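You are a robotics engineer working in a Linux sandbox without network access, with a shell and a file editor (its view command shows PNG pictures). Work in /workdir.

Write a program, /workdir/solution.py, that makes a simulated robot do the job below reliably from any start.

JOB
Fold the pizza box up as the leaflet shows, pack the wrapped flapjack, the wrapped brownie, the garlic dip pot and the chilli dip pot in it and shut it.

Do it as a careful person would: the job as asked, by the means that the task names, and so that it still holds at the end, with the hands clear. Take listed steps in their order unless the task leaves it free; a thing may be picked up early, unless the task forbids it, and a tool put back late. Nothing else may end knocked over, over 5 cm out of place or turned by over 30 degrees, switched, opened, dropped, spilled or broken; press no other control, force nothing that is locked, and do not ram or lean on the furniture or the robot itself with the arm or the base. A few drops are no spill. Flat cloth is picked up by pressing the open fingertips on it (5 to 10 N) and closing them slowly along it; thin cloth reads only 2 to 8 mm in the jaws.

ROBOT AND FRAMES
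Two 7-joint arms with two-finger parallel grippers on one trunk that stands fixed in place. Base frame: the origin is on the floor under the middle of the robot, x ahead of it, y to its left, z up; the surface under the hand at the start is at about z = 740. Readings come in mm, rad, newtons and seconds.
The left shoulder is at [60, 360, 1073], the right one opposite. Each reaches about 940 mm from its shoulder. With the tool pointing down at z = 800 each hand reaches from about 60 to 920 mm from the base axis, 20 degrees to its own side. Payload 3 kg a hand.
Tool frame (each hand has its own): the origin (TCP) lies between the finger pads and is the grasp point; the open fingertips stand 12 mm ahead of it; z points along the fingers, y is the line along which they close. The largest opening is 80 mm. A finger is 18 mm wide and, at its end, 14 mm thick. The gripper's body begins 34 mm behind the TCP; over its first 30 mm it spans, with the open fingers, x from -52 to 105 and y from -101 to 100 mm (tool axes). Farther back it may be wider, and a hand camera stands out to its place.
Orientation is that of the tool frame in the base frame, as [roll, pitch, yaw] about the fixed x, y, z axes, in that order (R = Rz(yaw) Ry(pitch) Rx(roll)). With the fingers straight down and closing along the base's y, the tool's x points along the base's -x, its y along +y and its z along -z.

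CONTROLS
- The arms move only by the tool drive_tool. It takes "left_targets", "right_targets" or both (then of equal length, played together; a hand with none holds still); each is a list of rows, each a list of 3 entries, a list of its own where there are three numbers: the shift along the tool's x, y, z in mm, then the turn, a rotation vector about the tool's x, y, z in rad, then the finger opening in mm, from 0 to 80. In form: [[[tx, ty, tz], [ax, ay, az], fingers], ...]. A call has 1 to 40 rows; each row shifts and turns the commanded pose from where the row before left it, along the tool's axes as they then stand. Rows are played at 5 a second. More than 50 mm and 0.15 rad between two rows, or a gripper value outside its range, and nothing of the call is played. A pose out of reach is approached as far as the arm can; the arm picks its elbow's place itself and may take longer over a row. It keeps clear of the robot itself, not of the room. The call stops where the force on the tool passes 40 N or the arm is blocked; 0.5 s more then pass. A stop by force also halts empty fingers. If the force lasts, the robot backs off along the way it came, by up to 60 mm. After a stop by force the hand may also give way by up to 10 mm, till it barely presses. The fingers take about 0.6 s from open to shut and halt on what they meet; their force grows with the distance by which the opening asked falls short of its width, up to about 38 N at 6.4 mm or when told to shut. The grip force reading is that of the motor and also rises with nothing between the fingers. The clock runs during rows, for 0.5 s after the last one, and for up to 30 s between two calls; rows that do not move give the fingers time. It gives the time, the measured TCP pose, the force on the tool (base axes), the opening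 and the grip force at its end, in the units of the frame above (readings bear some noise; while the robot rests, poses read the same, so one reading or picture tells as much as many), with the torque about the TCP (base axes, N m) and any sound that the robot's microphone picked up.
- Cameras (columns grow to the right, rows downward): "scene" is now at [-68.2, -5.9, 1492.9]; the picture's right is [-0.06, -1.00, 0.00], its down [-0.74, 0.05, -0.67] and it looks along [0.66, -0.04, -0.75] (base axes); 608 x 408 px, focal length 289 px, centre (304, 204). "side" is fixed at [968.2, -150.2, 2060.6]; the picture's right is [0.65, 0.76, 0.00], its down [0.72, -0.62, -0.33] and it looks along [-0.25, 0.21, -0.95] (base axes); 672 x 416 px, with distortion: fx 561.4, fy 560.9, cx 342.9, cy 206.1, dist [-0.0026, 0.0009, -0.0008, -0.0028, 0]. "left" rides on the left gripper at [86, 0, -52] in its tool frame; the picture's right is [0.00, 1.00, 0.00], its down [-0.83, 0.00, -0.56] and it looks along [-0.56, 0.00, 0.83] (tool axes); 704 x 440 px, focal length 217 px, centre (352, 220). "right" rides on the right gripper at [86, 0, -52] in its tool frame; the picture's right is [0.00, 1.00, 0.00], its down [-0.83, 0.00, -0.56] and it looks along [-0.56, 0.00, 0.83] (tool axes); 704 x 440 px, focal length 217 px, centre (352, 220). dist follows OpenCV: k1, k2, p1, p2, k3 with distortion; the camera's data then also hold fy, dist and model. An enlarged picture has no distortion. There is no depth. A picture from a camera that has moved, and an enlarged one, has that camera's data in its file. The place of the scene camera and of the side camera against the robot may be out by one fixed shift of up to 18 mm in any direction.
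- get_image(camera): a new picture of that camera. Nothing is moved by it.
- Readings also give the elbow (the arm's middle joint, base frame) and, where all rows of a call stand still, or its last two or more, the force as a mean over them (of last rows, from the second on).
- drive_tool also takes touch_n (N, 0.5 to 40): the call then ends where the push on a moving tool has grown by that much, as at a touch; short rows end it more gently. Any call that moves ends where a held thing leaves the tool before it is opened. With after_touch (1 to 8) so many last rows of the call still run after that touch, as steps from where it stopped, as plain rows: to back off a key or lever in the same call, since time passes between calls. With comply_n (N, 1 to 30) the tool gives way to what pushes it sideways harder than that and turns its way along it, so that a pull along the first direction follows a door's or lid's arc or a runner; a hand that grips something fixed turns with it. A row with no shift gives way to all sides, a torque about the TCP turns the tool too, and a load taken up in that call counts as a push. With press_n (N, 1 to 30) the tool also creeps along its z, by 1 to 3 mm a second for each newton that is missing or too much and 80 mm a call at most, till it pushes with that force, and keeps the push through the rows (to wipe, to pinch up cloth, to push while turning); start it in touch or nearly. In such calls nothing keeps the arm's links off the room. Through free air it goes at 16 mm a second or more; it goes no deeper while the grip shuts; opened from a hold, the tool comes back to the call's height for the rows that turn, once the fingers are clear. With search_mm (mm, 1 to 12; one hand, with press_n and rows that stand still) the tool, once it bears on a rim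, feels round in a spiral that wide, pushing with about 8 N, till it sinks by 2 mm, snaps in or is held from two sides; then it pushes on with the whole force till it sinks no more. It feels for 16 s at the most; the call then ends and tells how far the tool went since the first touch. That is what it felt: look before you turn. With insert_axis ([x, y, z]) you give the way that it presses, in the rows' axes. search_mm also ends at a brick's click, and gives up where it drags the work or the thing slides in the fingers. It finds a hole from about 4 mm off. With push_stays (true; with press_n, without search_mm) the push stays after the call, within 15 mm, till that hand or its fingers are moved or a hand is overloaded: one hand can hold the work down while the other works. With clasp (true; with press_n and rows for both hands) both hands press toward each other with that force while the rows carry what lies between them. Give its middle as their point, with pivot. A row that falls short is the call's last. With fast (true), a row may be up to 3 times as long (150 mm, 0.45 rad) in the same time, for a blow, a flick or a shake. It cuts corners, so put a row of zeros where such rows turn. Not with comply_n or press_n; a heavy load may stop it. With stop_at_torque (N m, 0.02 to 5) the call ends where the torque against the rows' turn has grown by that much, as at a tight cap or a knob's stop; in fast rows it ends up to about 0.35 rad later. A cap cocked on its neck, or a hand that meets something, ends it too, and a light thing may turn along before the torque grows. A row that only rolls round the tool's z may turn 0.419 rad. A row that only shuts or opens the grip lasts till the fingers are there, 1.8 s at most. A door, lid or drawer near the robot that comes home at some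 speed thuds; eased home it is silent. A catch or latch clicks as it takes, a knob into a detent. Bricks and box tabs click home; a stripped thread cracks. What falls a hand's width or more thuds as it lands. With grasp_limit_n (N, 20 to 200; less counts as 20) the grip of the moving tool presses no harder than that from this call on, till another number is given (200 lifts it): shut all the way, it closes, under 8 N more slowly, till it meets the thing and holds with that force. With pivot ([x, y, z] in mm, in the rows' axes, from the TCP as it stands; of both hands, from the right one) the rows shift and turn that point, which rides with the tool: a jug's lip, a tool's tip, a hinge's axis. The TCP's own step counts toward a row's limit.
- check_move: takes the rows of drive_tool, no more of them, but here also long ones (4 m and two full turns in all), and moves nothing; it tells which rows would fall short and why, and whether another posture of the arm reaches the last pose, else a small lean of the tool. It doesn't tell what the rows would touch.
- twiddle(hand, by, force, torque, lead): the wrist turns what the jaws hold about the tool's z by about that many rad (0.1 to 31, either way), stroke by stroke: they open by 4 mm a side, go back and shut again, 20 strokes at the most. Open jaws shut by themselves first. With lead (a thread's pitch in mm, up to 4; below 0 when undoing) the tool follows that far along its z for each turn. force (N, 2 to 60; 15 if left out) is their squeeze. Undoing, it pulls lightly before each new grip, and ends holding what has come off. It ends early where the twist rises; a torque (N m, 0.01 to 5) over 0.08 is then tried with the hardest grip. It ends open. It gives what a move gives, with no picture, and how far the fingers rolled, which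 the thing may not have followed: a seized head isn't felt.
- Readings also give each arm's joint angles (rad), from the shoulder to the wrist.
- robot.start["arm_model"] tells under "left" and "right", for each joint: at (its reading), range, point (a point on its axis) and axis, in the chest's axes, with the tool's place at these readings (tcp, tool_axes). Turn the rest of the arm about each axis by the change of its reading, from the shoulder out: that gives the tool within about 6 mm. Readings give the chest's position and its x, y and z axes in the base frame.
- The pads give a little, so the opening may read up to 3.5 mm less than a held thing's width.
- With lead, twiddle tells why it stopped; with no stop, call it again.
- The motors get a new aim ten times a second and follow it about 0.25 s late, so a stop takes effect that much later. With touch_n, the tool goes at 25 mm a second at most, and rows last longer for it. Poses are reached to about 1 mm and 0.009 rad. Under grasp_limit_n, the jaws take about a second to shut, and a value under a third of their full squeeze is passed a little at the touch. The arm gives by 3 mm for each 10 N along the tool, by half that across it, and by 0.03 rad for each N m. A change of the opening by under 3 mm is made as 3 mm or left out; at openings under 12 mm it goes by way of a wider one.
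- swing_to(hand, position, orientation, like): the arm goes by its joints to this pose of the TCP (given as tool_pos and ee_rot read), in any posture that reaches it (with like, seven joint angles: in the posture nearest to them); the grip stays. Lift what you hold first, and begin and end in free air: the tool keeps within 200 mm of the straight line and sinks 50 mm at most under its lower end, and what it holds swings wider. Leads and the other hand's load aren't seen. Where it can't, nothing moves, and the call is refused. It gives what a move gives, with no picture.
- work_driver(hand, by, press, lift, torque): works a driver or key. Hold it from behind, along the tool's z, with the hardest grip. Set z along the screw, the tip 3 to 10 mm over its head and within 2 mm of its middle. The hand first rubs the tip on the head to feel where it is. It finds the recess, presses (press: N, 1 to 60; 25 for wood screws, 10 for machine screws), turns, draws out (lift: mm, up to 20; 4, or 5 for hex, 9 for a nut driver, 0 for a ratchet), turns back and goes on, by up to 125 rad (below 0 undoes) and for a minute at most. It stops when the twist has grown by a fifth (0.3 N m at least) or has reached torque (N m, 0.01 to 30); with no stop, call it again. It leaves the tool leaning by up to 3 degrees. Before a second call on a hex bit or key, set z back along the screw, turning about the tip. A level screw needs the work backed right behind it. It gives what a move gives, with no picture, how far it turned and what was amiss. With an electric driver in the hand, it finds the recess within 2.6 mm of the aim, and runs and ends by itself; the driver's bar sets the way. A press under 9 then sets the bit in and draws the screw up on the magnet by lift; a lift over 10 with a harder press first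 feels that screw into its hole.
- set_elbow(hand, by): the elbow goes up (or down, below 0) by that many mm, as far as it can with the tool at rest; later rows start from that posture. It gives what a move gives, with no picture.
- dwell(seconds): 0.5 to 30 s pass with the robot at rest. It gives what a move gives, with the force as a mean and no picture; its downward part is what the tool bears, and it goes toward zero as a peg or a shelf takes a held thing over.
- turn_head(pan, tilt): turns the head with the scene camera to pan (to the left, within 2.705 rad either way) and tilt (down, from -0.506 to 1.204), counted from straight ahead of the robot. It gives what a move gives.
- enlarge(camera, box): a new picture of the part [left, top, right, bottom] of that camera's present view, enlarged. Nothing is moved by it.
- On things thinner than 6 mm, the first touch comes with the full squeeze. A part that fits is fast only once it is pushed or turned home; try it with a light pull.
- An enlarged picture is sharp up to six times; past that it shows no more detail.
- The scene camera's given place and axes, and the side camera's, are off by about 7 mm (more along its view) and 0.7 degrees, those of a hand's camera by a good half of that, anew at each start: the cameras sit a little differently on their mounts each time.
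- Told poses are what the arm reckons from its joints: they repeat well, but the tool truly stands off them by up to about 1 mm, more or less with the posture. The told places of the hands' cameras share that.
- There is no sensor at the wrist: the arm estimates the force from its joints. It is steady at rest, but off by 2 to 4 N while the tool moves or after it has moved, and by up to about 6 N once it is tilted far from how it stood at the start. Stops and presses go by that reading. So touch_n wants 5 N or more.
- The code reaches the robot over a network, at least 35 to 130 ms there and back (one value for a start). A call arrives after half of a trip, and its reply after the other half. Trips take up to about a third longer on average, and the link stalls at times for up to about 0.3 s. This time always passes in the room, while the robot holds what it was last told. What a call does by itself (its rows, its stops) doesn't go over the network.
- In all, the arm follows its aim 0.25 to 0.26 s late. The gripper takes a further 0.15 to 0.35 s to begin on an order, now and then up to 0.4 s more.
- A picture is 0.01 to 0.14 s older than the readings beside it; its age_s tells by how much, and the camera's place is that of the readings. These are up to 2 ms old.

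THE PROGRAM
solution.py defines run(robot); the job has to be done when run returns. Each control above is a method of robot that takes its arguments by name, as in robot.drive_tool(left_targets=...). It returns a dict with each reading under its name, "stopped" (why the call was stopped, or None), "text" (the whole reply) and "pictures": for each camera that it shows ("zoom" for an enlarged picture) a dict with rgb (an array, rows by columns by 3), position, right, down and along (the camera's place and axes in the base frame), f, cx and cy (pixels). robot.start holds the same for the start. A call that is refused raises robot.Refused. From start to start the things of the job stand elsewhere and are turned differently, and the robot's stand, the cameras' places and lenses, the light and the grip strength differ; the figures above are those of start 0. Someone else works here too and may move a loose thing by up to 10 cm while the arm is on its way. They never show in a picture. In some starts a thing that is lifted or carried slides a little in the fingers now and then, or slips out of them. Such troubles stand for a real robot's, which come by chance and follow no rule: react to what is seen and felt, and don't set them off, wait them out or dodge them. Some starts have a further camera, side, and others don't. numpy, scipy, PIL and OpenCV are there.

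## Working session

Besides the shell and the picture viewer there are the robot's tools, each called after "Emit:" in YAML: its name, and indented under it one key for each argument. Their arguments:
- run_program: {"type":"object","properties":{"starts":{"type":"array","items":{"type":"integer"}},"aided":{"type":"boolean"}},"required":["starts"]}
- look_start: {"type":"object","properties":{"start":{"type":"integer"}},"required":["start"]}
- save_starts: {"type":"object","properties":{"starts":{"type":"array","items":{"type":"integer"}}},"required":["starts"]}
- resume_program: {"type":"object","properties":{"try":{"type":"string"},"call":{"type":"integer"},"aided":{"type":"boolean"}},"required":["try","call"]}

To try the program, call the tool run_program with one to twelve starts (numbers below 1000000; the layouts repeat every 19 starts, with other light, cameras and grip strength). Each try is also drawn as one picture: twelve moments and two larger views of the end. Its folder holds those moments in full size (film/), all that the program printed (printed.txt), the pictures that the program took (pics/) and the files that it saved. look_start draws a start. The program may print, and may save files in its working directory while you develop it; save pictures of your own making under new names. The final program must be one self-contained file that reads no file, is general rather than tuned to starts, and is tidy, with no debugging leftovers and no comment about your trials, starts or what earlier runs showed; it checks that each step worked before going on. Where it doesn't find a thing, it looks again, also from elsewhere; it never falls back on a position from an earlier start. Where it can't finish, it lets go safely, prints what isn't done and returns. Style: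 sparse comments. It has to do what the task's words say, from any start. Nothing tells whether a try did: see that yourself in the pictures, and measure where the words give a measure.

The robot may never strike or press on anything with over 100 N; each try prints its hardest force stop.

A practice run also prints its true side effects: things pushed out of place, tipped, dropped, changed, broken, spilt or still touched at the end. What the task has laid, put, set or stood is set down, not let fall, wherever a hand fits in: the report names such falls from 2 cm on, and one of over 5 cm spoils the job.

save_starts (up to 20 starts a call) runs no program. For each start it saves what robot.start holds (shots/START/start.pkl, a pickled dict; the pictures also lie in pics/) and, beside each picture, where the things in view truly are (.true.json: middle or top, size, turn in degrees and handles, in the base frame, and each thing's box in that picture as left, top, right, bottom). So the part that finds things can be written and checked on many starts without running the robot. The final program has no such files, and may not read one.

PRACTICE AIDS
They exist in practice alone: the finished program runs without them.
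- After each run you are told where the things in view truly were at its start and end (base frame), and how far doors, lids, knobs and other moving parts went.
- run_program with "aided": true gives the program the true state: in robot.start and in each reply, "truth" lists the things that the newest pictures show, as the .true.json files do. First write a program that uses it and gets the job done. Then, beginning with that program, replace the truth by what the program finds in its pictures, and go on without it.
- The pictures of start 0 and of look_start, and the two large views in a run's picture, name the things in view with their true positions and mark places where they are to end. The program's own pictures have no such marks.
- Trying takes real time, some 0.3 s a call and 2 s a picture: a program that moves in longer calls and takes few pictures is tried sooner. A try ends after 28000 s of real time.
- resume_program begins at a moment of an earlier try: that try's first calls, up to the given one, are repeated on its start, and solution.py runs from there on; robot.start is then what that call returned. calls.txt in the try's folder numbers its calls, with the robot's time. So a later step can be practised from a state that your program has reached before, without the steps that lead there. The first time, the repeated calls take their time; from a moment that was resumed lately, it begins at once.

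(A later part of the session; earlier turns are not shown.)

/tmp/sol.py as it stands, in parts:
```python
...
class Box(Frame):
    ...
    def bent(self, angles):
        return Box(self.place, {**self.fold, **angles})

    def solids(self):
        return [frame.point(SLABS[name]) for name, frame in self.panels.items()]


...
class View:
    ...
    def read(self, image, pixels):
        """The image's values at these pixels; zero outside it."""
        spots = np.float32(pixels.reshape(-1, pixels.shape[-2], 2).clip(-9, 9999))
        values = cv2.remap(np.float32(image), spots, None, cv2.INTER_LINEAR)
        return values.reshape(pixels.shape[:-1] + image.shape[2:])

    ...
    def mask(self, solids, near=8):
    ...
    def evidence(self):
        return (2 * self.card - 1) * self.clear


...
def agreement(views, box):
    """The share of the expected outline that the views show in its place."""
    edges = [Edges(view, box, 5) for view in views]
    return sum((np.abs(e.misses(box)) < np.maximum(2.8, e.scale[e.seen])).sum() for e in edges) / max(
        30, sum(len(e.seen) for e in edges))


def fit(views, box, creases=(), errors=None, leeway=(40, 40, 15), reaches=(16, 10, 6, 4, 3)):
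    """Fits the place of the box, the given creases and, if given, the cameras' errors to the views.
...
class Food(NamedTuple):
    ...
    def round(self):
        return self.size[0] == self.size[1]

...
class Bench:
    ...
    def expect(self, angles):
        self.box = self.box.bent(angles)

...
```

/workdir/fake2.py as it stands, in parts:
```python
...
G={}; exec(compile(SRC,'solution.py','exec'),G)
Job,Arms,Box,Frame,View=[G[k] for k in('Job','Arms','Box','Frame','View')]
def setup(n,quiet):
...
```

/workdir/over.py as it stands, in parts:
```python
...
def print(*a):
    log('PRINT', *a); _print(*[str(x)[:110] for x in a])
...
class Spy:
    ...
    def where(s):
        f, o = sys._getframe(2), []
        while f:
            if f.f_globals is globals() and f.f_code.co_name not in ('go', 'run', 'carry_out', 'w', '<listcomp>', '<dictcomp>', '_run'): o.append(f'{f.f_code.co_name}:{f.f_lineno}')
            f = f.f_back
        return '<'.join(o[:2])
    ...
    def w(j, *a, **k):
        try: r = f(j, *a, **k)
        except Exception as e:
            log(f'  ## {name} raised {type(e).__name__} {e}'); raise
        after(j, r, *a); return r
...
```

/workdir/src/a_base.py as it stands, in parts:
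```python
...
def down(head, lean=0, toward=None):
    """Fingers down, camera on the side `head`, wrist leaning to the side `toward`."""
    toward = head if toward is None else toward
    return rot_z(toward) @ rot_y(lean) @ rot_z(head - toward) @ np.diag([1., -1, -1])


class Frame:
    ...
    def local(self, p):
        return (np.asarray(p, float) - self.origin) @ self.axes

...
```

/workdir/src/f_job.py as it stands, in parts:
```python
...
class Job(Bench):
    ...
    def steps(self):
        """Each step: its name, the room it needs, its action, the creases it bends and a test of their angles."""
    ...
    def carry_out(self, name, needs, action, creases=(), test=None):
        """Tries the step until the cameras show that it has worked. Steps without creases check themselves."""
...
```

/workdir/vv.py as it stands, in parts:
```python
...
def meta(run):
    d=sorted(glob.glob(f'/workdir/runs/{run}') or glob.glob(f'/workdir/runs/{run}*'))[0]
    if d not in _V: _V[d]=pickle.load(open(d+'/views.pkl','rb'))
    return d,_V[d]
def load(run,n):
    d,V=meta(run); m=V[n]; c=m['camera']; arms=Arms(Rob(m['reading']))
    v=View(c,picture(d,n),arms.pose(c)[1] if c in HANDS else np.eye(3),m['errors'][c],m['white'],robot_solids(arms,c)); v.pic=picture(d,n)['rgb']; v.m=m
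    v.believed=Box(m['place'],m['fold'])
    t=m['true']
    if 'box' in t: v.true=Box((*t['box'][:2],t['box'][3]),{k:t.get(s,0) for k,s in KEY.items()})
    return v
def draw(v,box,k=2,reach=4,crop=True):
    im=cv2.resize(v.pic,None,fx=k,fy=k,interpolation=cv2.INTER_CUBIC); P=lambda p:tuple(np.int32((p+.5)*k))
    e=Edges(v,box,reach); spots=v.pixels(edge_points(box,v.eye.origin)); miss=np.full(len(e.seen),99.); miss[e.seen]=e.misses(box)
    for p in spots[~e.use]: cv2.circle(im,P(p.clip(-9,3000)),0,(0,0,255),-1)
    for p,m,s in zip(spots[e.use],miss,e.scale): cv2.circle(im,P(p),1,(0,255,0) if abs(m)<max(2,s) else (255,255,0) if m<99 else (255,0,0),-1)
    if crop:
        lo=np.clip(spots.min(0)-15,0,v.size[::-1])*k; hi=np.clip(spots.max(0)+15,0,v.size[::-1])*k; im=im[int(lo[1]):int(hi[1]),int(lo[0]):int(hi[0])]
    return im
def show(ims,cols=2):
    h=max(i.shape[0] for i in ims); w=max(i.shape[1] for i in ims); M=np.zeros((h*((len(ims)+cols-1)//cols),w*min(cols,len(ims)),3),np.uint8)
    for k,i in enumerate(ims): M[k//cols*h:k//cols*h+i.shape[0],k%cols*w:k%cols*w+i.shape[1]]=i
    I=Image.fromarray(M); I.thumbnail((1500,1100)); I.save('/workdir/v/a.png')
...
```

Emit:
run_program:
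  starts: [123,104,9,28]
  aided: true

```text
start 123: the program ran to its end; ended at 604 s after 372 calls; force stops 0; side effects: none; picture: runs/097_start123/film.png
truly, at the start (base frame, mm): pizza box middle [658.0, 279.0, 741.0], turned 1.0 degrees; wrapped flapjack middle [504.0, -4.0, 761.0], turned -86.0 degrees; pizza box inside top [658.0, 281.0, 743.0], turned 1.0 degrees; wrapped brownie middle [581.0, 1.0, 763.0], turned -86.0 degrees; garlic dip pot middle [421.0, 33.0, 765.0], turned -86.0 degrees; chilli dip pot middle [426.0, -51.0, 765.0], turned -86.0 degrees; pizza box left side middle [547.0, 277.0, 741.0], turned to 0.0 degrees (shut 90.0, open 0.0); pizza box left front ear middle [548.0, 160.0, 741.0], turned to 0.0 degrees (shut 90.0, open 0.0); pizza box left back ear middle [545.0, 393.0, 741.0], turned to 0.0 degrees (shut 90.0, open 0.0); pizza box front wall middle [659.0, 163.0, 741.0], turned to -0.0 degrees (shut 90.0, open 0.0); pizza box wall top middle [660.0, 140.0, 741.0], turned to 0.0 degrees (shut 90.0, open 0.0); pizza box back wall middle [656.0, 395.0, 741.0], turned to 0.0 degrees (shut 90.0, open 0.0); pizza box inner wall middle [660.0, 117.0, 741.0], turned to 0.0 degrees (shut 90.0, open 0.0); burner cap middle [595.0, -260.0, 748.0], turned -90.0 degrees; pizza box left lid wing middle [553.0, 507.0, 741.0], turned to 0.0 degrees (shut 90.0, open 0.0); green board middle [503.0, -4.0, 745.0], turned -86.0 degrees
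truly, at the end (base frame, mm): pizza box middle [404.0, 195.0, 741.0], turned 6.0 degrees; wrapped flapjack middle [504.0, -4.0, 761.0], turned -86.0 degrees; pizza box inside top [404.0, 197.0, 743.0], turned 6.0 degrees; wrapped brownie middle [581.0, 1.0, 763.0], turned -86.0 degrees; garlic dip pot middle [421.0, 33.0, 765.0], turned -86.0 degrees; chilli dip pot middle [426.0, -51.0, 765.0], turned -86.0 degrees; pizza box right lid wing middle [468.0, 407.0, 822.0], turned to 98.3 degrees (shut 90.0, open 0.0); pizza box lid flap middle [375.0, 481.0, 869.0], turned to 63.4 degrees (shut 90.0, open 0.0); pizza box lid middle [383.0, 403.0, 808.0], turned to -1.0 degrees (shut 90.0, open 0.0); pizza box wall top middle [413.0, 102.0, 781.0], turned to 80.8 degrees (shut 90.0, open 0.0); pizza box right back ear middle [464.0, 295.0, 761.0], turned to 88.3 degrees (shut 90.0, open 0.0); pizza box right front ear middle [480.0, 109.0, 761.0], turned to 89.5 degrees (shut 90.0, open 0.0); pizza box front wall middle [414.0, 99.0, 761.0], turned to 89.3 degrees (shut 90.0, open 0.0); pizza box inner wall middle [413.0, 106.0, 762.0], turned to 98.0 degrees (shut 90.0, open 0.0); pizza box left lid wing middle [300.0, 390.0, 822.0], turned to 99.4 degrees (shut 90.0, open 0.0); green board middle [503.0, -4.0, 745.0], turned -86.0 degrees
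truly, parts that move: pizza box left side turns from 90 (shut) to 0 (open) degrees: 0 at the start, 0 to 158.2 on the way, 90.4 at the end; pizza box left front ear turns from 90 (shut) to 0 (open) degrees: 0 at the start, -68 to 158.5 on the way, 89.5 at the end; pizza box left back ear turns from 90 (shut) to 0 (open) degrees: 0 at the start, -71.1 to 158.2 on the way, 89.3 at the end; pizza box front wall turns from 90 (shut) to 0 (open) degrees: -0 at the start, -0 to 91.4 on the way, 89.3 at the end; pizza box wall top turns from 90 (shut) to 0 (open) degrees: 0 at the start, 0 to 98 on the way, 80.8 at the end; pizza box back wall turns from 90 (shut) to 0 (open) degrees: 0 at the start, -2.4 to 86.9 on the way, 31.1 at the end; pizza box inner wall turns from 90 (shut) to 0 (open) degrees: 0 at the start, 0 to 109.5 on the way, 98 at the end; pizza box left lid wing turns from 90 (shut) to 0 (open) degrees: 0 at the start, 0 to 172 on the way, 99.4 at the end
flap in: the box is not where it was
flap in: the box is not where it was
flap in: the box is not where it was
Not done: flap in, wrapped flapjack packed, wrapped brownie packed, garlic dip pot packed, chilli dip pot pack

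start 104: the program ran to its end; ended at 576 s after 346 calls; force stops 0; side effects: none; picture: runs/097_start104/film.png
truly, at the start (base frame, mm): pizza box middle [658.0, 279.0, 741.0], turned 1.0 degrees; wrapped flapjack middle [504.0, -4.0, 761.0], turned -86.0 degrees; pizza box inside top [658.0, 281.0, 743.0], turned 1.0 degrees; wrapped brownie middle [581.0, 1.0, 763.0], turned -86.0 degrees; garlic dip pot middle [421.0, 33.0, 765.0], turned -86.0 degrees; chilli dip pot middle [426.0, -51.0, 765.0], turned -86.0 degrees; burner cap middle [595.0, -260.0, 748.0], turned -90.0 degrees; small flame crown middle [515.0, -260.0, 757.0], turned -90.0 degrees; green board middle [503.0, -4.0, 745.0], turned -86.0 degrees; pizza box left side middle [547.0, 277.0, 741.0], turned to 0.0 degrees (shut 90.0, open 0.0); burner head middle [550.0, -370.0, 765.0], turned -90.0 degrees; pizza box left front ear middle [548.0, 160.0, 741.0], turned to 0.0 degrees (shut 90.0, open 0.0); pizza box left back ear middle [545.0, 393.0, 741.0], turned to 0.0 degrees (shut 90.0, open 0.0); pizza box inner wall middle [660.0, 117.0, 741.0], turned to 0.0 degrees (shut 90.0, open 0.0); red tea towel middle [889.0, -52.0, 769.0], its own corners [[859.0, -64.0, 745.0], [868.0, -181.0, 748.0], [845.0, -18.0, 785.0], [840.0, 112.0, 763.0]], 19% lying open; black tray middle [880.0, -70.0, 752.0], turned -90.0 degrees
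truly, at the end (base frame, mm): pizza box middle [400.0, 190.0, 741.0], turned 5.0 degrees; wrapped flapjack middle [504.0, -4.0, 761.0], turned -86.0 degrees; pizza box inside top [399.0, 191.0, 743.0], turned 5.0 degrees; wrapped brownie middle [581.0, 1.0, 763.0], turned -86.0 degrees; garlic dip pot middle [421.0, 33.0, 765.0], turned -86.0 degrees; chilli dip pot middle [426.0, -51.0, 765.0], turned -86.0 degrees; pizza box right lid wing middle [466.0, 402.0, 820.0], turned to 98.0 degrees (shut 90.0, open 0.0); pizza box lid flap middle [374.0, 478.0, 866.0], turned to 63.7 degrees (shut 90.0, open 0.0); pizza box lid middle [381.0, 399.0, 806.0], turned to -1.2 degrees (shut 90.0, open 0.0); pizza box wall top middle [408.0, 97.0, 781.0], turned to 79.4 degrees (shut 90.0, open 0.0); pizza box right front ear middle [475.0, 103.0, 761.0], turned to 89.5 degrees (shut 90.0, open 0.0); pizza box right back ear middle [460.0, 289.0, 761.0], turned to 90.5 degrees (shut 90.0, open 0.0); pizza box front wall middle [408.0, 93.0, 761.0], turned to 89.3 degrees (shut 90.0, open 0.0); pizza box inner wall middle [408.0, 100.0, 763.0], turned to 99.4 degrees (shut 90.0, open 0.0); green board middle [503.0, -4.0, 745.0], turned -86.0 degrees; pizza box right side middle [491.0, 198.0, 761.0], turned to 89.9 degrees (shut 90.0, open 0.0)
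truly, parts that move: pizza box left side turns from 90 (shut) to 0 (open) degrees: 0 at the start, 0 to 157.7 on the way, 91.1 at the end; pizza box left front ear turns from 90 (shut) to 0 (open) degrees: 0 at the start, -68.5 to 156.3 on the way, 89.5 at the end; pizza box left back ear turns from 90 (shut) to 0 (open) degrees: 0 at the start, -69.5 to 154.2 on the way, 88.2 at the end; pizza box inner wall turns from 90 (shut) to 0 (open) degrees: 0 at the start, 0 to 108.4 on the way, 99.4 at the end; pizza box back wall turns from 90 (shut) to 0 (open) degrees: 0 at the start, -2.4 to 86.3 on the way, 30.4 at the end; pizza box front wall turns from 90 (shut) to 0 (open) degrees: -0 at the start, -0 to 91.2 on the way, 89.3 at the end; pizza box wall top turns from 90 (shut) to 0 (open) degrees: 0 at the start, 0 to 98.1 on the way, 79.4 at the end; pizza box left lid wing turns from 90 (shut) to 0 (open) degrees: 0 at the start, 0 to 172 on the way, 98 at the end

start 9: the program ran to its end; ended at 547 s after 336 calls; force stops 0; side effects: none; picture: runs/097_start9/film.png
truly, at the start (base frame, mm): pizza box middle [658.0, 279.0, 741.0], turned 1.0 degrees; wrapped flapjack middle [504.0, -4.0, 761.0], turned -86.0 degrees; pizza box inside top [658.0, 281.0, 743.0], turned 1.0 degrees; wrapped brownie middle [581.0, 1.0, 763.0], turned -86.0 degrees; garlic dip pot middle [421.0, 33.0, 765.0], turned -86.0 degrees; chilli dip pot middle [426.0, -51.0, 765.0], turned -86.0 degrees; burner cap middle [595.0, -260.0, 748.0], turned -90.0 degrees; small flame crown middle [515.0, -260.0, 757.0], turned -90.0 degrees; burner head middle [550.0, -370.0, 765.0], turned -90.0 degrees; green board middle [503.0, -4.0, 745.0], turned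 -86.0 degrees; pizza box left back ear middle [545.0, 393.0, 741.0], turned to 0.0 degrees (shut 90.0, open 0.0); pizza box left side middle [547.0, 277.0, 741.0], turned to 0.0 degrees (shut 90.0, open 0.0); pizza box back wall middle [656.0, 395.0, 741.0], turned to 0.0 degrees (shut 90.0, open 0.0); pizza box left lid wing middle [553.0, 507.0, 741.0], turned to 0.0 degrees (shut 90.0, open 0.0); red tea towel middle [889.0, -52.0, 769.0], its own corners [[859.0, -64.0, 745.0], [868.0, -181.0, 748.0], [845.0, -18.0, 785.0], [840.0, 112.0, 763.0]], 19% lying open; pizza box lid middle [655.0, 506.0, 741.0], turned to 0.0 degrees (shut 90.0, open 0.0)
truly, at the end (base frame, mm): pizza box middle [397.0, 191.0, 741.0], turned 5.0 degrees; wrapped flapjack middle [504.0, -4.0, 761.0], turned -86.0 degrees; pizza box inside top [397.0, 192.0, 743.0], turned 5.0 degrees; wrapped brownie middle [581.0, 1.0, 763.0], turned -86.0 degrees; garlic dip pot middle [421.0, 33.0, 765.0], turned -86.0 degrees; chilli dip pot middle [426.0, -51.0, 765.0], turned -86.0 degrees; pizza box right lid wing middle [463.0, 401.0, 823.0], turned to 98.8 degrees (shut 90.0, open 0.0); pizza box lid flap middle [371.0, 475.0, 871.0], turned to 63.6 degrees (shut 90.0, open 0.0); pizza box lid middle [378.0, 398.0, 809.0], turned to -1.0 degrees (shut 90.0, open 0.0); pizza box wall top middle [406.0, 98.0, 781.0], turned to 79.3 degrees (shut 90.0, open 0.0); pizza box right front ear middle [473.0, 104.0, 761.0], turned to 89.5 degrees (shut 90.0, open 0.0); pizza box right back ear middle [458.0, 291.0, 761.0], turned to 88.0 degrees (shut 90.0, open 0.0); pizza box front wall middle [406.0, 94.0, 761.0], turned to 89.4 degrees (shut 90.0, open 0.0); pizza box inner wall middle [406.0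, 101.0, 763.0], turned to 99.4 degrees (shut 90.0, open 0.0); green board middle [503.0, -4.0, 745.0], turned -86.0 degrees; pizza box right side middle [488.0, 199.0, 761.0], turned to 90.4 degrees (shut 90.0, open 0.0)
truly, parts that move: pizza box left back ear turns from 90 (shut) to 0 (open) degrees: 0 at the start, -69 to 157.8 on the way, 90.3 at the end; pizza box left side turns from 90 (shut) to 0 (open) degrees: 0 at the start, 0 to 157.5 on the way, 91.3 at the end; pizza box back wall turns from 90 (shut) to 0 (open) degrees: 0 at the start, -2.3 to 87.5 on the way, 32 at the end; pizza box left lid wing turns from 90 (shut) to 0 (open) degrees: 0 at the start, 0 to 172 on the way, 99 at the end; pizza box lid turns from 90 (shut) to 0 (open) degrees: 0 at the start, -1.8 to 8.5 on the way, -1 at the end; pizza box left front ear turns from 90 (shut) to 0 (open) degrees: 0 at the start, -68.1 to 153.9 on the way, 89.5 at the end; pizza box front wall turns from 90 (shut) to 0 (open) degrees: -0 at the start, -0 to 91.1 on the way, 89.4 at the end; pizza box inner wall turns from 90 (shut) to 0 (open) degrees: 0 at the start, 0 to 108.7 on the way, 99.4 at the end

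start 28: the program ran to its end; ended at 326 s after 207 calls; force stops 0; side effects: none; picture: runs/097_start28/film.png
truly, at the start (base frame, mm): pizza box middle [658.0, 279.0, 741.0], turned 1.0 degrees; wrapped flapjack middle [504.0, -4.0, 761.0], turned -86.0 degrees; pizza box inside top [658.0, 281.0, 743.0], turned 1.0 degrees; wrapped brownie middle [581.0, 1.0, 763.0], turned -86.0 degrees; garlic dip pot middle [421.0, 33.0, 765.0], turned -86.0 degrees; chilli dip pot middle [426.0, -51.0, 765.0], turned -86.0 degrees; pizza box left side middle [547.0, 277.0, 741.0], turned to 0.0 degrees (shut 90.0, open 0.0); burner cap middle [595.0, -260.0, 748.0], turned -90.0 degrees; pizza box left back ear middle [545.0, 393.0, 741.0], turned to 0.0 degrees (shut 90.0, open 0.0); small flame crown middle [515.0, -260.0, 757.0], turned -90.0 degrees; pizza box left front ear middle [548.0, 160.0, 741.0], turned to 0.0 degrees (shut 90.0, open 0.0); pizza box back wall middle [656.0, 395.0, 741.0], turned to 0.0 degrees (shut 90.0, open 0.0); burner head middle [550.0, -370.0, 765.0], turned -90.0 degrees; pizza box front wall middle [659.0, 163.0, 741.0], turned to -0.0 degrees (shut 90.0, open 0.0); pizza box wall top middle [660.0, 140.0, 741.0], turned to 0.0 degrees (shut 90.0, open 0.0); pizza box left lid wing middle [553.0, 507.0, 741.0], turned to 0.0 degrees (shut 90.0, open 0.0)
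truly, at the end (base frame, mm): pizza box middle [533.0, 301.0, 742.0], turned 0.0 degrees; wrapped flapjack middle [504.0, -4.0, 761.0], turned -86.0 degrees; pizza box inside top [533.0, 302.0, 743.0], turned 0.0 degrees; wrapped brownie middle [581.0, 1.0, 763.0], turned -86.0 degrees; garlic dip pot middle [421.0, 33.0, 765.0], turned -86.0 degrees; chilli dip pot middle [426.0, -51.0, 765.0], turned -86.0 degrees; pizza box left back ear middle [462.0, 393.0, 763.0], turned to 91.8 degrees (shut 90.0, open 0.0); pizza box right back ear middle [603.0, 394.0, 762.0], turned to 89.2 degrees (shut 90.0, open 0.0); pizza box inner wall middle [533.0, 139.0, 742.0], turned to -0.0 degrees (shut 90.0, open 0.0); pizza box back wall middle [533.0, 417.0, 742.0], turned to -0.0 degrees (shut 90.0, open 0.0); pizza box wall top middle [533.0, 161.0, 742.0], turned to -0.0 degrees (shut 90.0, open 0.0); pizza box left front ear middle [432.0, 184.0, 760.0], turned to -16.9 degrees (shut 90.0, open 0.0); pizza box front wall middle [533.0, 184.0, 742.0], turned to 0.1 degrees (shut 90.0, open 0.0); pizza box right front ear middle [640.0, 188.0, 760.0], turned to -37.9 degrees (shut 90.0, open 0.0); pizza box right side middle [626.0, 300.0, 761.0], turned to 87.3 degrees (shut 90.0, open 0.0); pizza box left side middle [439.0, 301.0, 761.0], turned to 83.2 degrees (shut 90.0, open 0.0)
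truly, parts that move: pizza box left side turns from 90 (shut) to 0 (open) degrees: 0 at the start, 0 to 149.2 on the way, 83.2 at the end; pizza box left back ear turns from 90 (shut) to 0 (open) degrees: 0 at the start, -39.4 to 158.7 on the way, 91.8 at the end; pizza box left front ear turns from 90 (shut) to 0 (open) degrees: 0 at the start, -39.5 to 0.2 on the way, -16.9 at the end; pizza box back wall turns from 90 (shut) to 0 (open) degrees: 0 at the start, 0 to 8.9 on the way, -0 at the end; pizza box front wall turns from 90 (shut) to 0 (open) degrees: -0 at the start, -0 to 1.8 on the way, 0.1 at the end; pizza box wall top turns from 90 (shut) to 0 (open) degrees: 0 at the start, 0 to 0 on the way, -0 at the end; pizza box left lid wing turns from 90 (shut) to 0 (open) degrees: 0 at the start, 0 to 1.4 on the way, 1.4 at the end; pizza box inner wall turns from 90 (shut) to 0 (open) degrees: 0 at the start, 0 to 0 on the way, -0 at the end
front ears in: a pose is out of reach
front ears in: a pose is out of reach
front ears in: a pose is out of reach
front ears in: a pose is out of reach
Not done: front ears in, front wall eased, front wall up, front wall rolled over, back wall up, right wing in,
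```

```bash
cd /workdir; cp keep_096.py solution.py; W=200 ./S 097_start123 '^####|== survey|move to|##|STOP|PRINT|REFUSED|END|Trace' | tail -42; W=200 ./S 097_start28 '^####|== survey|move to|##|STOP|PRINT|REFUSED|END|Trace|reach'
```

```text
 == survey @66 [553. 281.9 82.9] err [0. -0.1 -0.1] [0.97] Rs 12/10.9 
#### left side eased @66 t=100.1
 == survey @85 [553.6 280.7 82.5] err [-0.4 -0.3 0.5] [0.96] Ls 11/10.5 
#### right side up @85 t=131.8
 == survey @107 [554.8 279.7 82.7] err [-1.2 0.7 -0.3] [0.98] Rs 89/90.3 
#### left side up @107 t=167.0
 == survey @130 [556.8 283.9 82.8] err [-0.2 0.9 -0.2] [0.97] Ls 92/93.6 
#### back ears in @130 t=204.8
 == move to [520 320 -10] margin [-218.6] -> [28.] edge 244.0
 == survey @141 [519.6 318.9 -10.1] err [-0.4 -0.1 -0.1] [0.97] 
 == survey @161 [519.4 319.8 -10.1] err [-0.6 0.8 -0.1] [0.97] Rbe 97/89.0 Lbe 89/90.1 
#### front ears in @161 t=259.5
 == survey @182 [520.5 319.6 -10.1] err [-0.5 0.6 -0.1] [1.0] Rfe 89/86.8 Lfe 93/91.0 
#### front wall eased @182 t=298.3
 == survey @199 [519.1 318.5 -9.9] err [-0.9 -0.5 0.1] [1.0] Fw 8/7.5 
#### front wall up @199 t=325.8
 == survey @214 [519.9 321.6 -10.6] err [-0.1 0.6 0.4] [0.97] Fw 45/43.7 
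#### front wall rolled over @214 t=350.8
[225 375] roll_front:1104 r[-49 -80 21]F[-1 0 2]o34g4 STOP stopped in row 2 (right hand): the held thing left the tool; the commanded pose is now the measured ['stopped in row 2 (right hand): the held
[226 377] roll_front:1104 l[30 220 100]F[0 -1 -2]o0g19 r[-49 -82 16]F[-1 1 2]o34 STOP stopped in row 2 (right hand): the held thing left the tool; the commanded pose is now the measured ['stopped in r
 == survey @246 [521.8 325.4 -10.7] err [-0.2 0.4 0.3] [0.98] Fw 87/89.3 
#### back wall up @246 t=401.6
 == move to [400 190 5] margin [-169.7] -> [-4.] edge 244.0
 == survey @256 [400.9 189.3 5.1] err [-0.1 0.3 0.1] [0.97] 
 == survey @270 [399.7 188.2 5.4] err [0.7 0.2 0.4] [0.97] Bw 31/32.5 
#### right wing in @270 t=447.0
 == survey @294 [385.8 188.8 2.8] err [0.8 -0.2 -0.2] [0.97] Rw 96/98.3 
#### left wing in @294 t=482.0
 == survey @320 [402.7 192.5 5.8] err [0.7 -0.5 -0.2] [0.98] Lw 95/99.4 
#### flap in @320 t=521.6
 == survey @336 [404.3 195. 6.] err [0.3 0. 0.] [0.98] Fl 127/63.4 
 ## glance raised Trouble the box is not where it was
PRINT flap in: the box is not where it was
 == survey @347 [404.1 195.1 6.] err [0.1 0.1 -0.] [0.34, 0.98] Fl 130/63.4 
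 ## glance raised Trouble the box is not where it was
PRINT flap in: the box is not where it was
 == survey @358 [404.2 195.3 6.] err [0.2 0.3 -0.] [0.37, 0.99] Fl 131/63.4 
 ## glance raised Trouble the box is not where it was
PRINT flap in: the box is not where it was
 == survey @370 [404.2 195.2 6.] err [0.2 0.2 0.] [0.34, 0.98] Fl 131/63.4 
PRINT Not done: flap in, wrapped flapjack packed, wrapped brownie packed, garlic dip pot packed, chilli dip pot packed, food counted, lid shut
END 603.6 cpu 28 {'box': array([404., 195., 741., 6., 0.]), 'wrapped flapjack': array([504., -4., 761., -86., 0.]), 'wrapped brownie': array([581., 1., 763., -86., 0.]), 'garlic dip pot': array([421.,
--- runs/097_start28
 == survey @19 [657.8 278.9 0.8] err [-0.2 -0.1 -0.2] [1.0] 
#### right side eased @19 t=21.3
 == move to [560 280 80] margin [-216.9] -> [10.8] edge 244.0
 == survey @31 [575.6 286.4 71.1] err [-0.4 0.4 0.1] [0.98] 
 == move to [550 280 85] margin [-8.] -> [8.] edge 244.0
 == survey @43 [554.3 281.6 83.] err [-0.7 0.6 0.] [0.99] 
 == survey @67 [553.7 283.1 82.7] err [-0.3 0.1 -0.3] [0.96] Rs 11/10.5 
#### left side eased @67 t=104.1
 == survey @86 [554.2 282.7 82.4] err [-0.8 0.7 0.4] [0.96] Ls 11/10.7 
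#### right side up @86 t=136.4
 == survey @111 [555.3 282. 82.5] err [-0.7 -0. -0.5] [0.96] Rs 92/94.1 
#### left side up @111 t=176.0
 == survey @134 [558. 286.9 82.4] err [-1. -0.1 0.4] [0.97] Ls 85/87.5 
#### back ears in @134 t=213.4
 == move to [530 300 0] margin [-221.2] -> [4.] edge 244.0
 == survey @145 [532.5 299.1 0.] err [0.5 0.1 0.] [0.98] 
 == survey @165 [532.2 300.6 -0.3] err [-0.8 -0.4 -0.3] [0.97] Rbe 95/89.2 Lbe 89/91.8 
#### front ears in @165 t=269.6
[166 274] travel:195<approach:804 l[-1 55 78]F[0 2 1]o0g16 r[139 -98 82]F[-1 0 2]o0g15 ['right hand out of reach, approached as far as the arm can: row 8 (row 8: the arm is stretched; short by 7.0 mm 
PRINT front ears in: a pose is out of reach
 == survey @175 [532.5 300.6 -0.3] err [-0.5 -0.4 -0.3] [0.98] Rfe -41/-37.9 Lfe -16/-16.9 
[176 287] travel:195<approach:804 l[0 55 78]F[-1 0 1]o0g15 r[139 -99 81]F[-1 0 2]o0g16 ['right hand out of reach, approached as far as the arm can: row 8 (row 8: the arm is stretched; short by 7.0 mm 
PRINT front ears in: a pose is out of reach
 == survey @185 [532.5 300.5 -0.3] err [-0.5 -0.5 -0.3] [0.98] Rfe -41/-37.9 Lfe -16/-16.9 
[186 300] travel:195<approach:804 l[0 55 77]F[-1 2 0]o0g16 r[140 -100 82]F[0 -1 3]o0g16 ['right hand out of reach, approached as far as the arm can: row 8 (row 8: the arm is stretched; short by 6.0 mm
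PRINT front ears in: a pose is out of reach
 == survey @195 [532.3 300.5 -0.3] err [-0.7 -0.5 -0.3] [0.98] Rfe -41/-37.9 Lfe -16/-16.9 
[196 312] travel:195<approach:804 l[-1 56 78]F[-1 0 1]o0g16 r[140 -98 81]F[-2 -1 2]o0g16 ['right hand out of reach, approached as far as the arm can: row 8 (row 8: the arm is stretched; short by 6.0 m
PRINT front ears in: a pose is out of reach
 == survey @205 [532.3 300.4 -0.3] err [-0.7 -0.6 -0.3] [0.97] Rfe -41/-37.9 Lfe -16/-16.9 
PRINT Not done: front ears in, front wall eased, front wall up, front wall rolled over, back wall up, right wing in, left wing in, flap in, wrapped flapjack packed, wrapped brownie packed, garlic dip 
END 325.5 cpu 17 {'box': array([533., 301., 742., 0., 0.]), 'wrapped flapjack': array([504., -4., 761., -86., 0.]), 'wrapped brownie': array([581., 1., 763., -86., 0.]), 'garlic dip pot': array([421.,
```

```bash
cd /workdir; cat > y1.py <<'E'
from vv import *
run='097_start123'; d,V=meta(run)
ns=[n for n in V if 329<n<=336]; print([(n,V[n]['camera']) for n in ns])
vs=[load(run,n) for n in ns if V[n]['camera']!='scene']
box=fit(vs,vs[0].believed)[0]; print(box.fold)
for a in range(0,131,8):
    s=box.bent({'flap':a}).solids()
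    print(a,[int(v.evidence()[v.mask(s)].sum()) for v in vs], round(agreement(vs,box.bent({'flap':a})),3))
show([draw(v,v.true) for v in vs]+[draw(v,v.true.bent({'flap':127})) for v in vs],4)
E
python3 y1.py; cat fake2.py; cat F2
```

```text
[(331, 'left'), (332, 'right'), (334, 'left'), (335, 'right'), (336, 'scene')]
{('side', 1): np.float64(85.12208695866447), ('side', -1): np.float64(88.00315173577377), ('front ear', 1): np.float64(83.17243377731467), ('back ear', 1): np.float64(99.87596299320862), ('front ear', -1): np.float64(84.27906419352027), ('back ear', -1): np.float64(86.65676042306026), 'front': np.float64(83.79294165324873), 'top': np.float64(80.60044006755678), 'inner': np.float64(108.83058523766235), 'back': np.float64(29.900711749323865), ('wing', 1): np.float64(96.81794611539722), ('wing', -1): np.float64(95.30719609788342), 'flap': 64}
0 [24073, 19343, 49089, 14421] 0.957
8 [24577, 19343, 49089, 14421] 0.963
16 [25290, 19343, 49089, 14421] 0.975
24 [26125, 19343, 49089, 14421] 0.975
32 [27052, 19343, 49089, 14421] 0.978
40 [28110, 19343, 49089, 14421] 0.978
48 [29230, 19343, 49089, 14421] 0.978
56 [30387, 19343, 49089, 14421] 0.978
64 [31381, 19343, 49089, 14421] 0.978
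72 [31386, 19343, 49089, 14421] 0.977
80 [31404, 19343, 49089, 14421] 0.977
88 [31422, 19343, 49089, 14421] 0.977
96 [31443, 19343, 49089, 14421] 0.977
104 [31477, 19343, 49052, 14421] 0.977
112 [31508, 19343, 49089, 14421] 0.977
120 [31550, 19343, 49089, 14421] 0.977
128 [31566, 19343, 49089, 14421] 0.977
"""dry run of src/ with perfect vision: python3 fake2.py 7,9 [v]"""
import sys,glob
exec(open('fake.py').read().split("if __name__")[0])
SRC=''.join(open(f).read() for f in sorted(glob.glob('src/[a-f]_*.py')))
open('/tmp/sol.py','w').write(SRC)
G={}; exec(compile(SRC,'solution.py','exec'),G)
Job,Arms,Box,Frame,View=[G[k] for k in('Job','Arms','Box','Frame','View')]
def setup(n,quiet):
    f=Fake(n,quiet); j=Job(f); T={t['name']:t for t in f.start['truth']}; t=T['pizza box']
    V={c:View(c,f.start['pictures'][c],np.eye(3) if c=='scene' else j.arms.pose(c)[1],np.zeros(6),None,G['robot_solids'](j.arms,c)) for c in ('scene','left','right')}
    j.box=Box((*t['centre'][:2],t['yaw']),{}); b=G['search'](V['scene'],j.box,[t['yaw']])
    G['fit'](list(V.values()),b,errors=j.errors,reaches=(30,22,16,10,6,4,3))
    j.food={k:Frame.flat(*T[k]['centre'][:2],T[k]['yaw'],750) for k in G['FOOD']}; j.packed=set()
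    j.table.update(V['scene'],j.box,j.food.values())
    j.glance=lambda h:None; j.find_food=lambda n:j.food[n]; j.see_food=lambda n,g,h:([j.arms.travel({'left':j.parked('left'),'right':Frame.flat(*g.origin[:2],h)((0,a,85),G['down'](0),60)},85,land=False) for a in (0,60,-60)],g)[1]
    def survey(*a):
        for post in j.posts(0)[not a:]:
            j.arms.travel(j.overhead(*post),j.clear_height())
            for h in f.q: j.arms.untwist(h)
        if os.environ.get('NOM'):
            v=A(eval(os.environ['NOM']))
            for h,k in (('left',1),('right',-1)):
                q=f.q[h].copy(); q[:6]=v*A([k,1,k,1,k,1]); q[6]=-.785-k*.785
                f.q[h]=f.arm[h].ik(*f.cmd[h],q,40)[0]
        if os.environ.get('QL'): print(f.n,*[f.q[h].round(2).tolist() for h in f.q])
    j.survey=survey
    def press(hands,n): j.arms.go({h:[(j.arms.aim[h][0]-(0,0,3),None,None)] for h in hands})
    j.arms.press=press; j.arms.bear=lambda h,p,d,n:(j.arms.go({h:[p(d)]}),d)[1]; j.pinch=lambda h,g,*a:j.arms.go({h:[(*g[:2],0)]})
    j.arms.opening=lambda h:44; j.arms.load=lambda h:20; j.arms.force=lambda h:np.array([0,0,0.])
    return f,j
if __name__=='__main__':
  for n in sys.argv[1].split(','):
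    f,j=setup(int(n),len(sys.argv)<3 or (2 if sys.argv[2]=='q' else 0))
    for x,turn in ((480,0),(600,175),(540,90)): j.arms.travel(j.overhead(x,140,turn),200)
    last=j.box.place; o=[f'{n}: {last.round()}']
    for step in j.steps():
        j.carry_out(*step)
        if np.abs(j.box.place-last).max()>1: last=j.box.place; o.append(f'{step[0]} {last.round()} m{j.table.margin(step[1],last[None])[0]:.0f}')
    print(*o,'| time',round(f.t),'calls',f.n,'low',f.low.round(),'issues',len(f.issues),'j6',*[f'{a}@{b}' for a,b in f.j6.values()],'swings',f.sw,'j5',*[f'{a}@{b}' for a,b in f.j5.values()])
#!/bin/bash
(for n in 0 1 2 3 4 5 6 7 8 9; do python3 fake2.py $n | awk -v k=${1:-3} '/^!!/{if(c++<k)print;next}{print}'; done > /tmp/a.txt & for n in 10 11 12 13 14 15 16 17 18; do python3 fake2.py $n | awk -v k=${1:-3} '/^!!/{if(c++<k)print;next}{print}'; done > /tmp/b.txt; wait; cat /tmp/a.txt /tmp/b.txt | sed -E 's/<carry_out:[0-9]*//; s/first side up|back ears in|back wall up|hh,ha,aa,table//g; s/ +/ /g; s/\.([] ])/\1/g')
```

View /workdir/v/a.png

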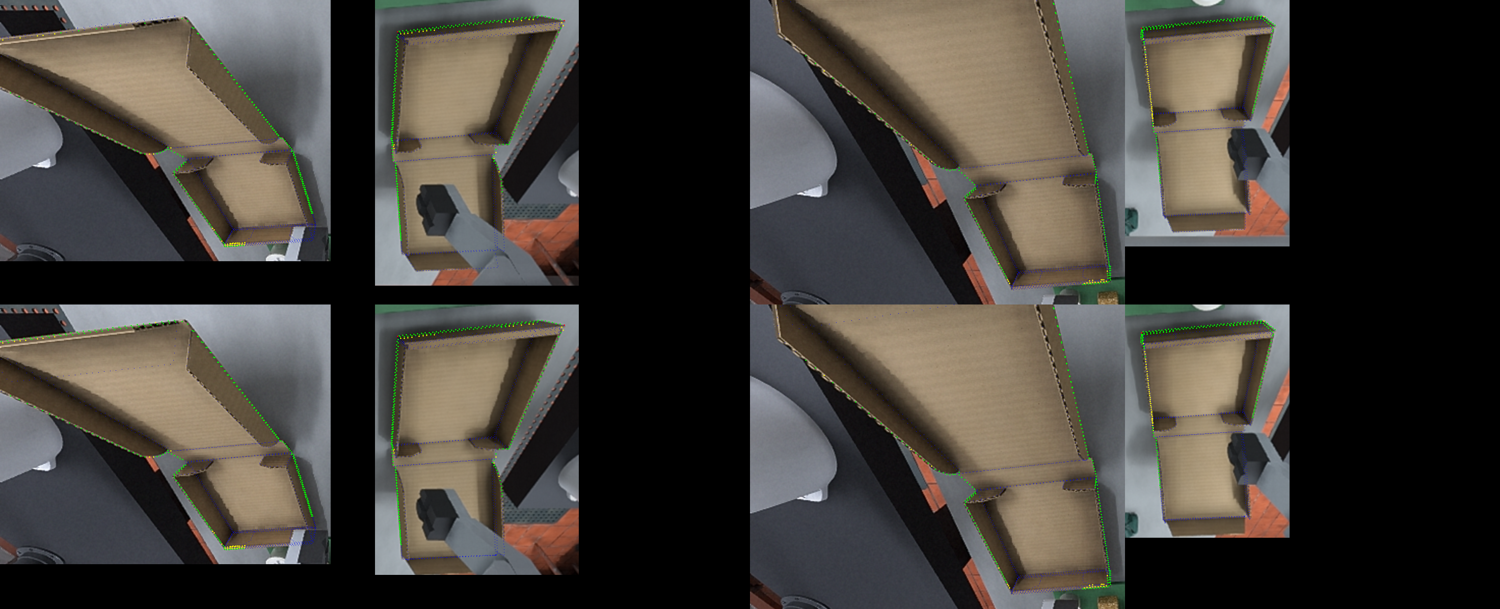

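```bash
cd /workdir; ls -d runs/*/views.pkl | cut -d/ -f2 | cut -c1-3 | uniq -c | tr '\n' ' '; nproc; cat > y2.py <<'E'
"""needs' reach poses against the real waypoints"""
import sys; sys.argv=['x']
exec(open('fake2.py').read().split("if __name__=='__main__':\n  for n")[0])
np.set_printoptions(precision=0,suppress=True,linewidth=200)
sr=G['spare_reach']; down=G['down']
print('failure', sr('right',np.array([141,-99,82.]),down(270,10),np.array([[532.5,300.6,-.3]])))
f,j=setup(7,True); W=[]
go=Arms.go
def rec(a,ways,*r,**k):
    fr=sys._getframe(1); names=[]
    while fr: names.append(fr.f_code.co_name); fr=fr.f_back
    if not {'survey','settle','let_go','track','<lambda>'}&set(names):
        for h,way in ways.items():
            for p,R,_ in way:
                if p is not None and R is not None and j.box.local(p+R@G['TIP'])[2]<215 and np.abs(j.box.local(p)[:2]).max()<420: W.append((cur,h,j.box.local(p+R@G['TIP']),j.box.axes.T@R,names[0]))
    return go(a,ways,*r,**k)
Arms.go=rec
needs={}
for step in j.steps():
    cur=step[0]; needs[cur]=step[1]
    if 'ears' in cur: j.expect({(cur[:-4],s):-42 for s in (1,-1)})
    if 'packed' in cur or 'count' in cur: continue
    j.carry_out(*step)
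for name,N in needs.items():
    least,_,most=N.yaws
    places=np.mgrid[400:700:10,0:380:10,least:most+1:5].reshape(3,-1).T.astype(float)
    m=np.min([sr(*p,places) for p in N.reach],0); places=places[(m>-5)&(G['placed'](N.bare,places)[0].min(1)>175)&(G['placed'](N.borne,places)[0].min(1)>240)]
    ws=[w for w in W if w[0]==name]
    if not ws: continue
    M=np.array([sr(w[1],w[2],w[3],places) for w in ws])
    for h in ('left','right'):
        Mh=np.where(np.array([w[1]==h for w in ws])[:,None],M,99); i,k=np.unravel_index(Mh.argmin(),Mh.shape)
        print(f'{name:24}',h[0],'worst',round(Mh[i,k]),'at',places[k],'tip',ws[i][2],'z axis',(ws[i][3][:,2]*100),ws[i][4],'share<-12: %.3f'%(Mh.min(0)<-12).mean())
E
python3 y2.py 2>&1 | grep -v '^!!' | tail -40
```

```text
      3 053       3 054       3 055       1 056       4 057       1 058       1 059       1 060       1 061       1 062       1 063       3 064       1 065       1 066       1 067       1 068       1 069      10 070      10 071      12 072       1 073      12 074       1 075       6 080       1 081       6 082       1 086       9 087       3 090       6 091       6 092      12 093      12 094      12 095       4 097 2
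failure [-8.]
right side eased         l worst 31 at [690.   0.  60.] tip [108. -67.  11.] z axis [ -0. -21. -98.] approach share<-12: 0.000
right side eased         r worst -9 at [610. 210.  90.] tip [-122. -113.   -1.] z axis [   0.    0. -100.] seat share<-12: 0.000
left side eased          l worst -59 at [690.   0.  60.] tip [ 137. -113.   -1.] z axis [   0.    0. -100.] seat share<-12: 0.028
left side eased          r worst 31 at [580. 330.  60.] tip [-108.  -67.   11.] z axis [ -0. -21. -98.] approach share<-12: 0.000
right side up            l worst -69 at [690.   0.  60.] tip [ 130. -113.   38.] z axis [-34.   0. -94.] raise_side share<-12: 0.046
right side up            r worst -4 at [580. 330.  60.] tip [-24. -72.  11.] z axis [ 31.  -0. -95.] approach share<-12: 0.000
left side up             l worst -12 at [690.   0.  60.] tip [ 25. -72.  11.] z axis [-31.   0. -95.] approach share<-12: 0.000
left side up             r worst -19 at [590.  10. 135.] tip [-130. -113.   38.] z axis [ 34.  -0. -94.] raise_side share<-12: 0.003
back ears in             l worst -54 at [690.   0. -15.] tip [144.  96.  16.] z axis [ -0. -17. -98.] approach share<-12: 0.052
back ears in             r worst 14 at [530. 370. -15.] tip [  0. -55.  10.] z axis [ -0.  21. -98.] approach share<-12: 0.000
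front ears in            l worst 56 at [490.  70.  40.] tip [-12.  96. 163.] z axis [  0. -10. -99.] travel share<-12: 0.000
front ears in            r worst -37 at [690. 190. -15.] tip [144. -96.  16.] z axis [ -0.  17. -98.] approach share<-12: 0.127
front wall eased         l worst -23 at [690.   0. -10.] tip [92. 22. 96.] z axis [ -0.  24. -97.] tip_over share<-12: 0.004
front wall eased         r worst 48 at [450.   0. -15.] tip [  -0. -113.   76.] z axis [  0.  34. -94.] travel share<-12: 0.000
front wall up            l worst 47 at [490.  70.  40.] tip [  3. 100. 163.] z axis [  1. -16. -99.] travel share<-12: 0.000
front wall up            r worst 2 at [450.   0. -15.] tip [ -20. -198.   76.] z axis [ -0.  12. -99.] travel share<-12: 0.000
front wall rolled over   l worst -70 at [510. 100.  45.] tip [ 30. 220. 100.] z axis [ -0. -31. -95.] roll_front share<-12: 0.045
front wall rolled over   r worst -10 at [450.   0. -15.] tip [ -49. -206.   97.] z axis [   0.    0. -100.] travel share<-12: 0.000
back wall up             l worst -39 at [400. 160.  10.] tip [ -0.  43. 184.] z axis [  0. -94. -35.] tip_over share<-12: 0.020
back wall up             r worst 99 at [400.   0. -10.] tip [ 36.  21. 164.] z axis [   0.   -0. -100.] travel share<-12: 0.000
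right wing in            l worst 25 at [580.   0.  25.] tip [ 50. 341. 171.] z axis [  0. -85. -53.] travel share<-12: 0.000
right wing in            r worst -6 at [600.   0.  25.] tip [ 98. 165. 180.] z axis [-26.  67. -69.] travel share<-12: 0.000
left wing in             l worst -73 at [580.   0.  25.] tip [-50. 341. 171.] z axis [  0. -85. -53.] travel share<-12: 0.235
left wing in             r worst 67 at [410. 200. -10.] tip [-24. 211. 132.] z axis [ 26.  67. -69.] fold_wing share<-12: 0.000
flap in                  l worst -47 at [400. 160.  10.] tip [ -0. 283. 131.] z axis [  0.  14. -99.] fold_flap share<-12: 0.048
flap in                  r worst 99 at [400.   0. -10.] tip [ 33. 237. 210.] z axis [-22. -47. -85.] travel share<-12: 0.000
lid shut                 l worst -47 at [400. 160.  10.] tip [ -0. 108. 200.] z axis [ -0. -71. -71.] lower_lid share<-12: 0.047
lid shut                 r worst -76 at [400.   0. -10.] tip [ -60. -190.   80.] z axis [  0.  34. -94.] lower_lid share<-12: 0.097
```

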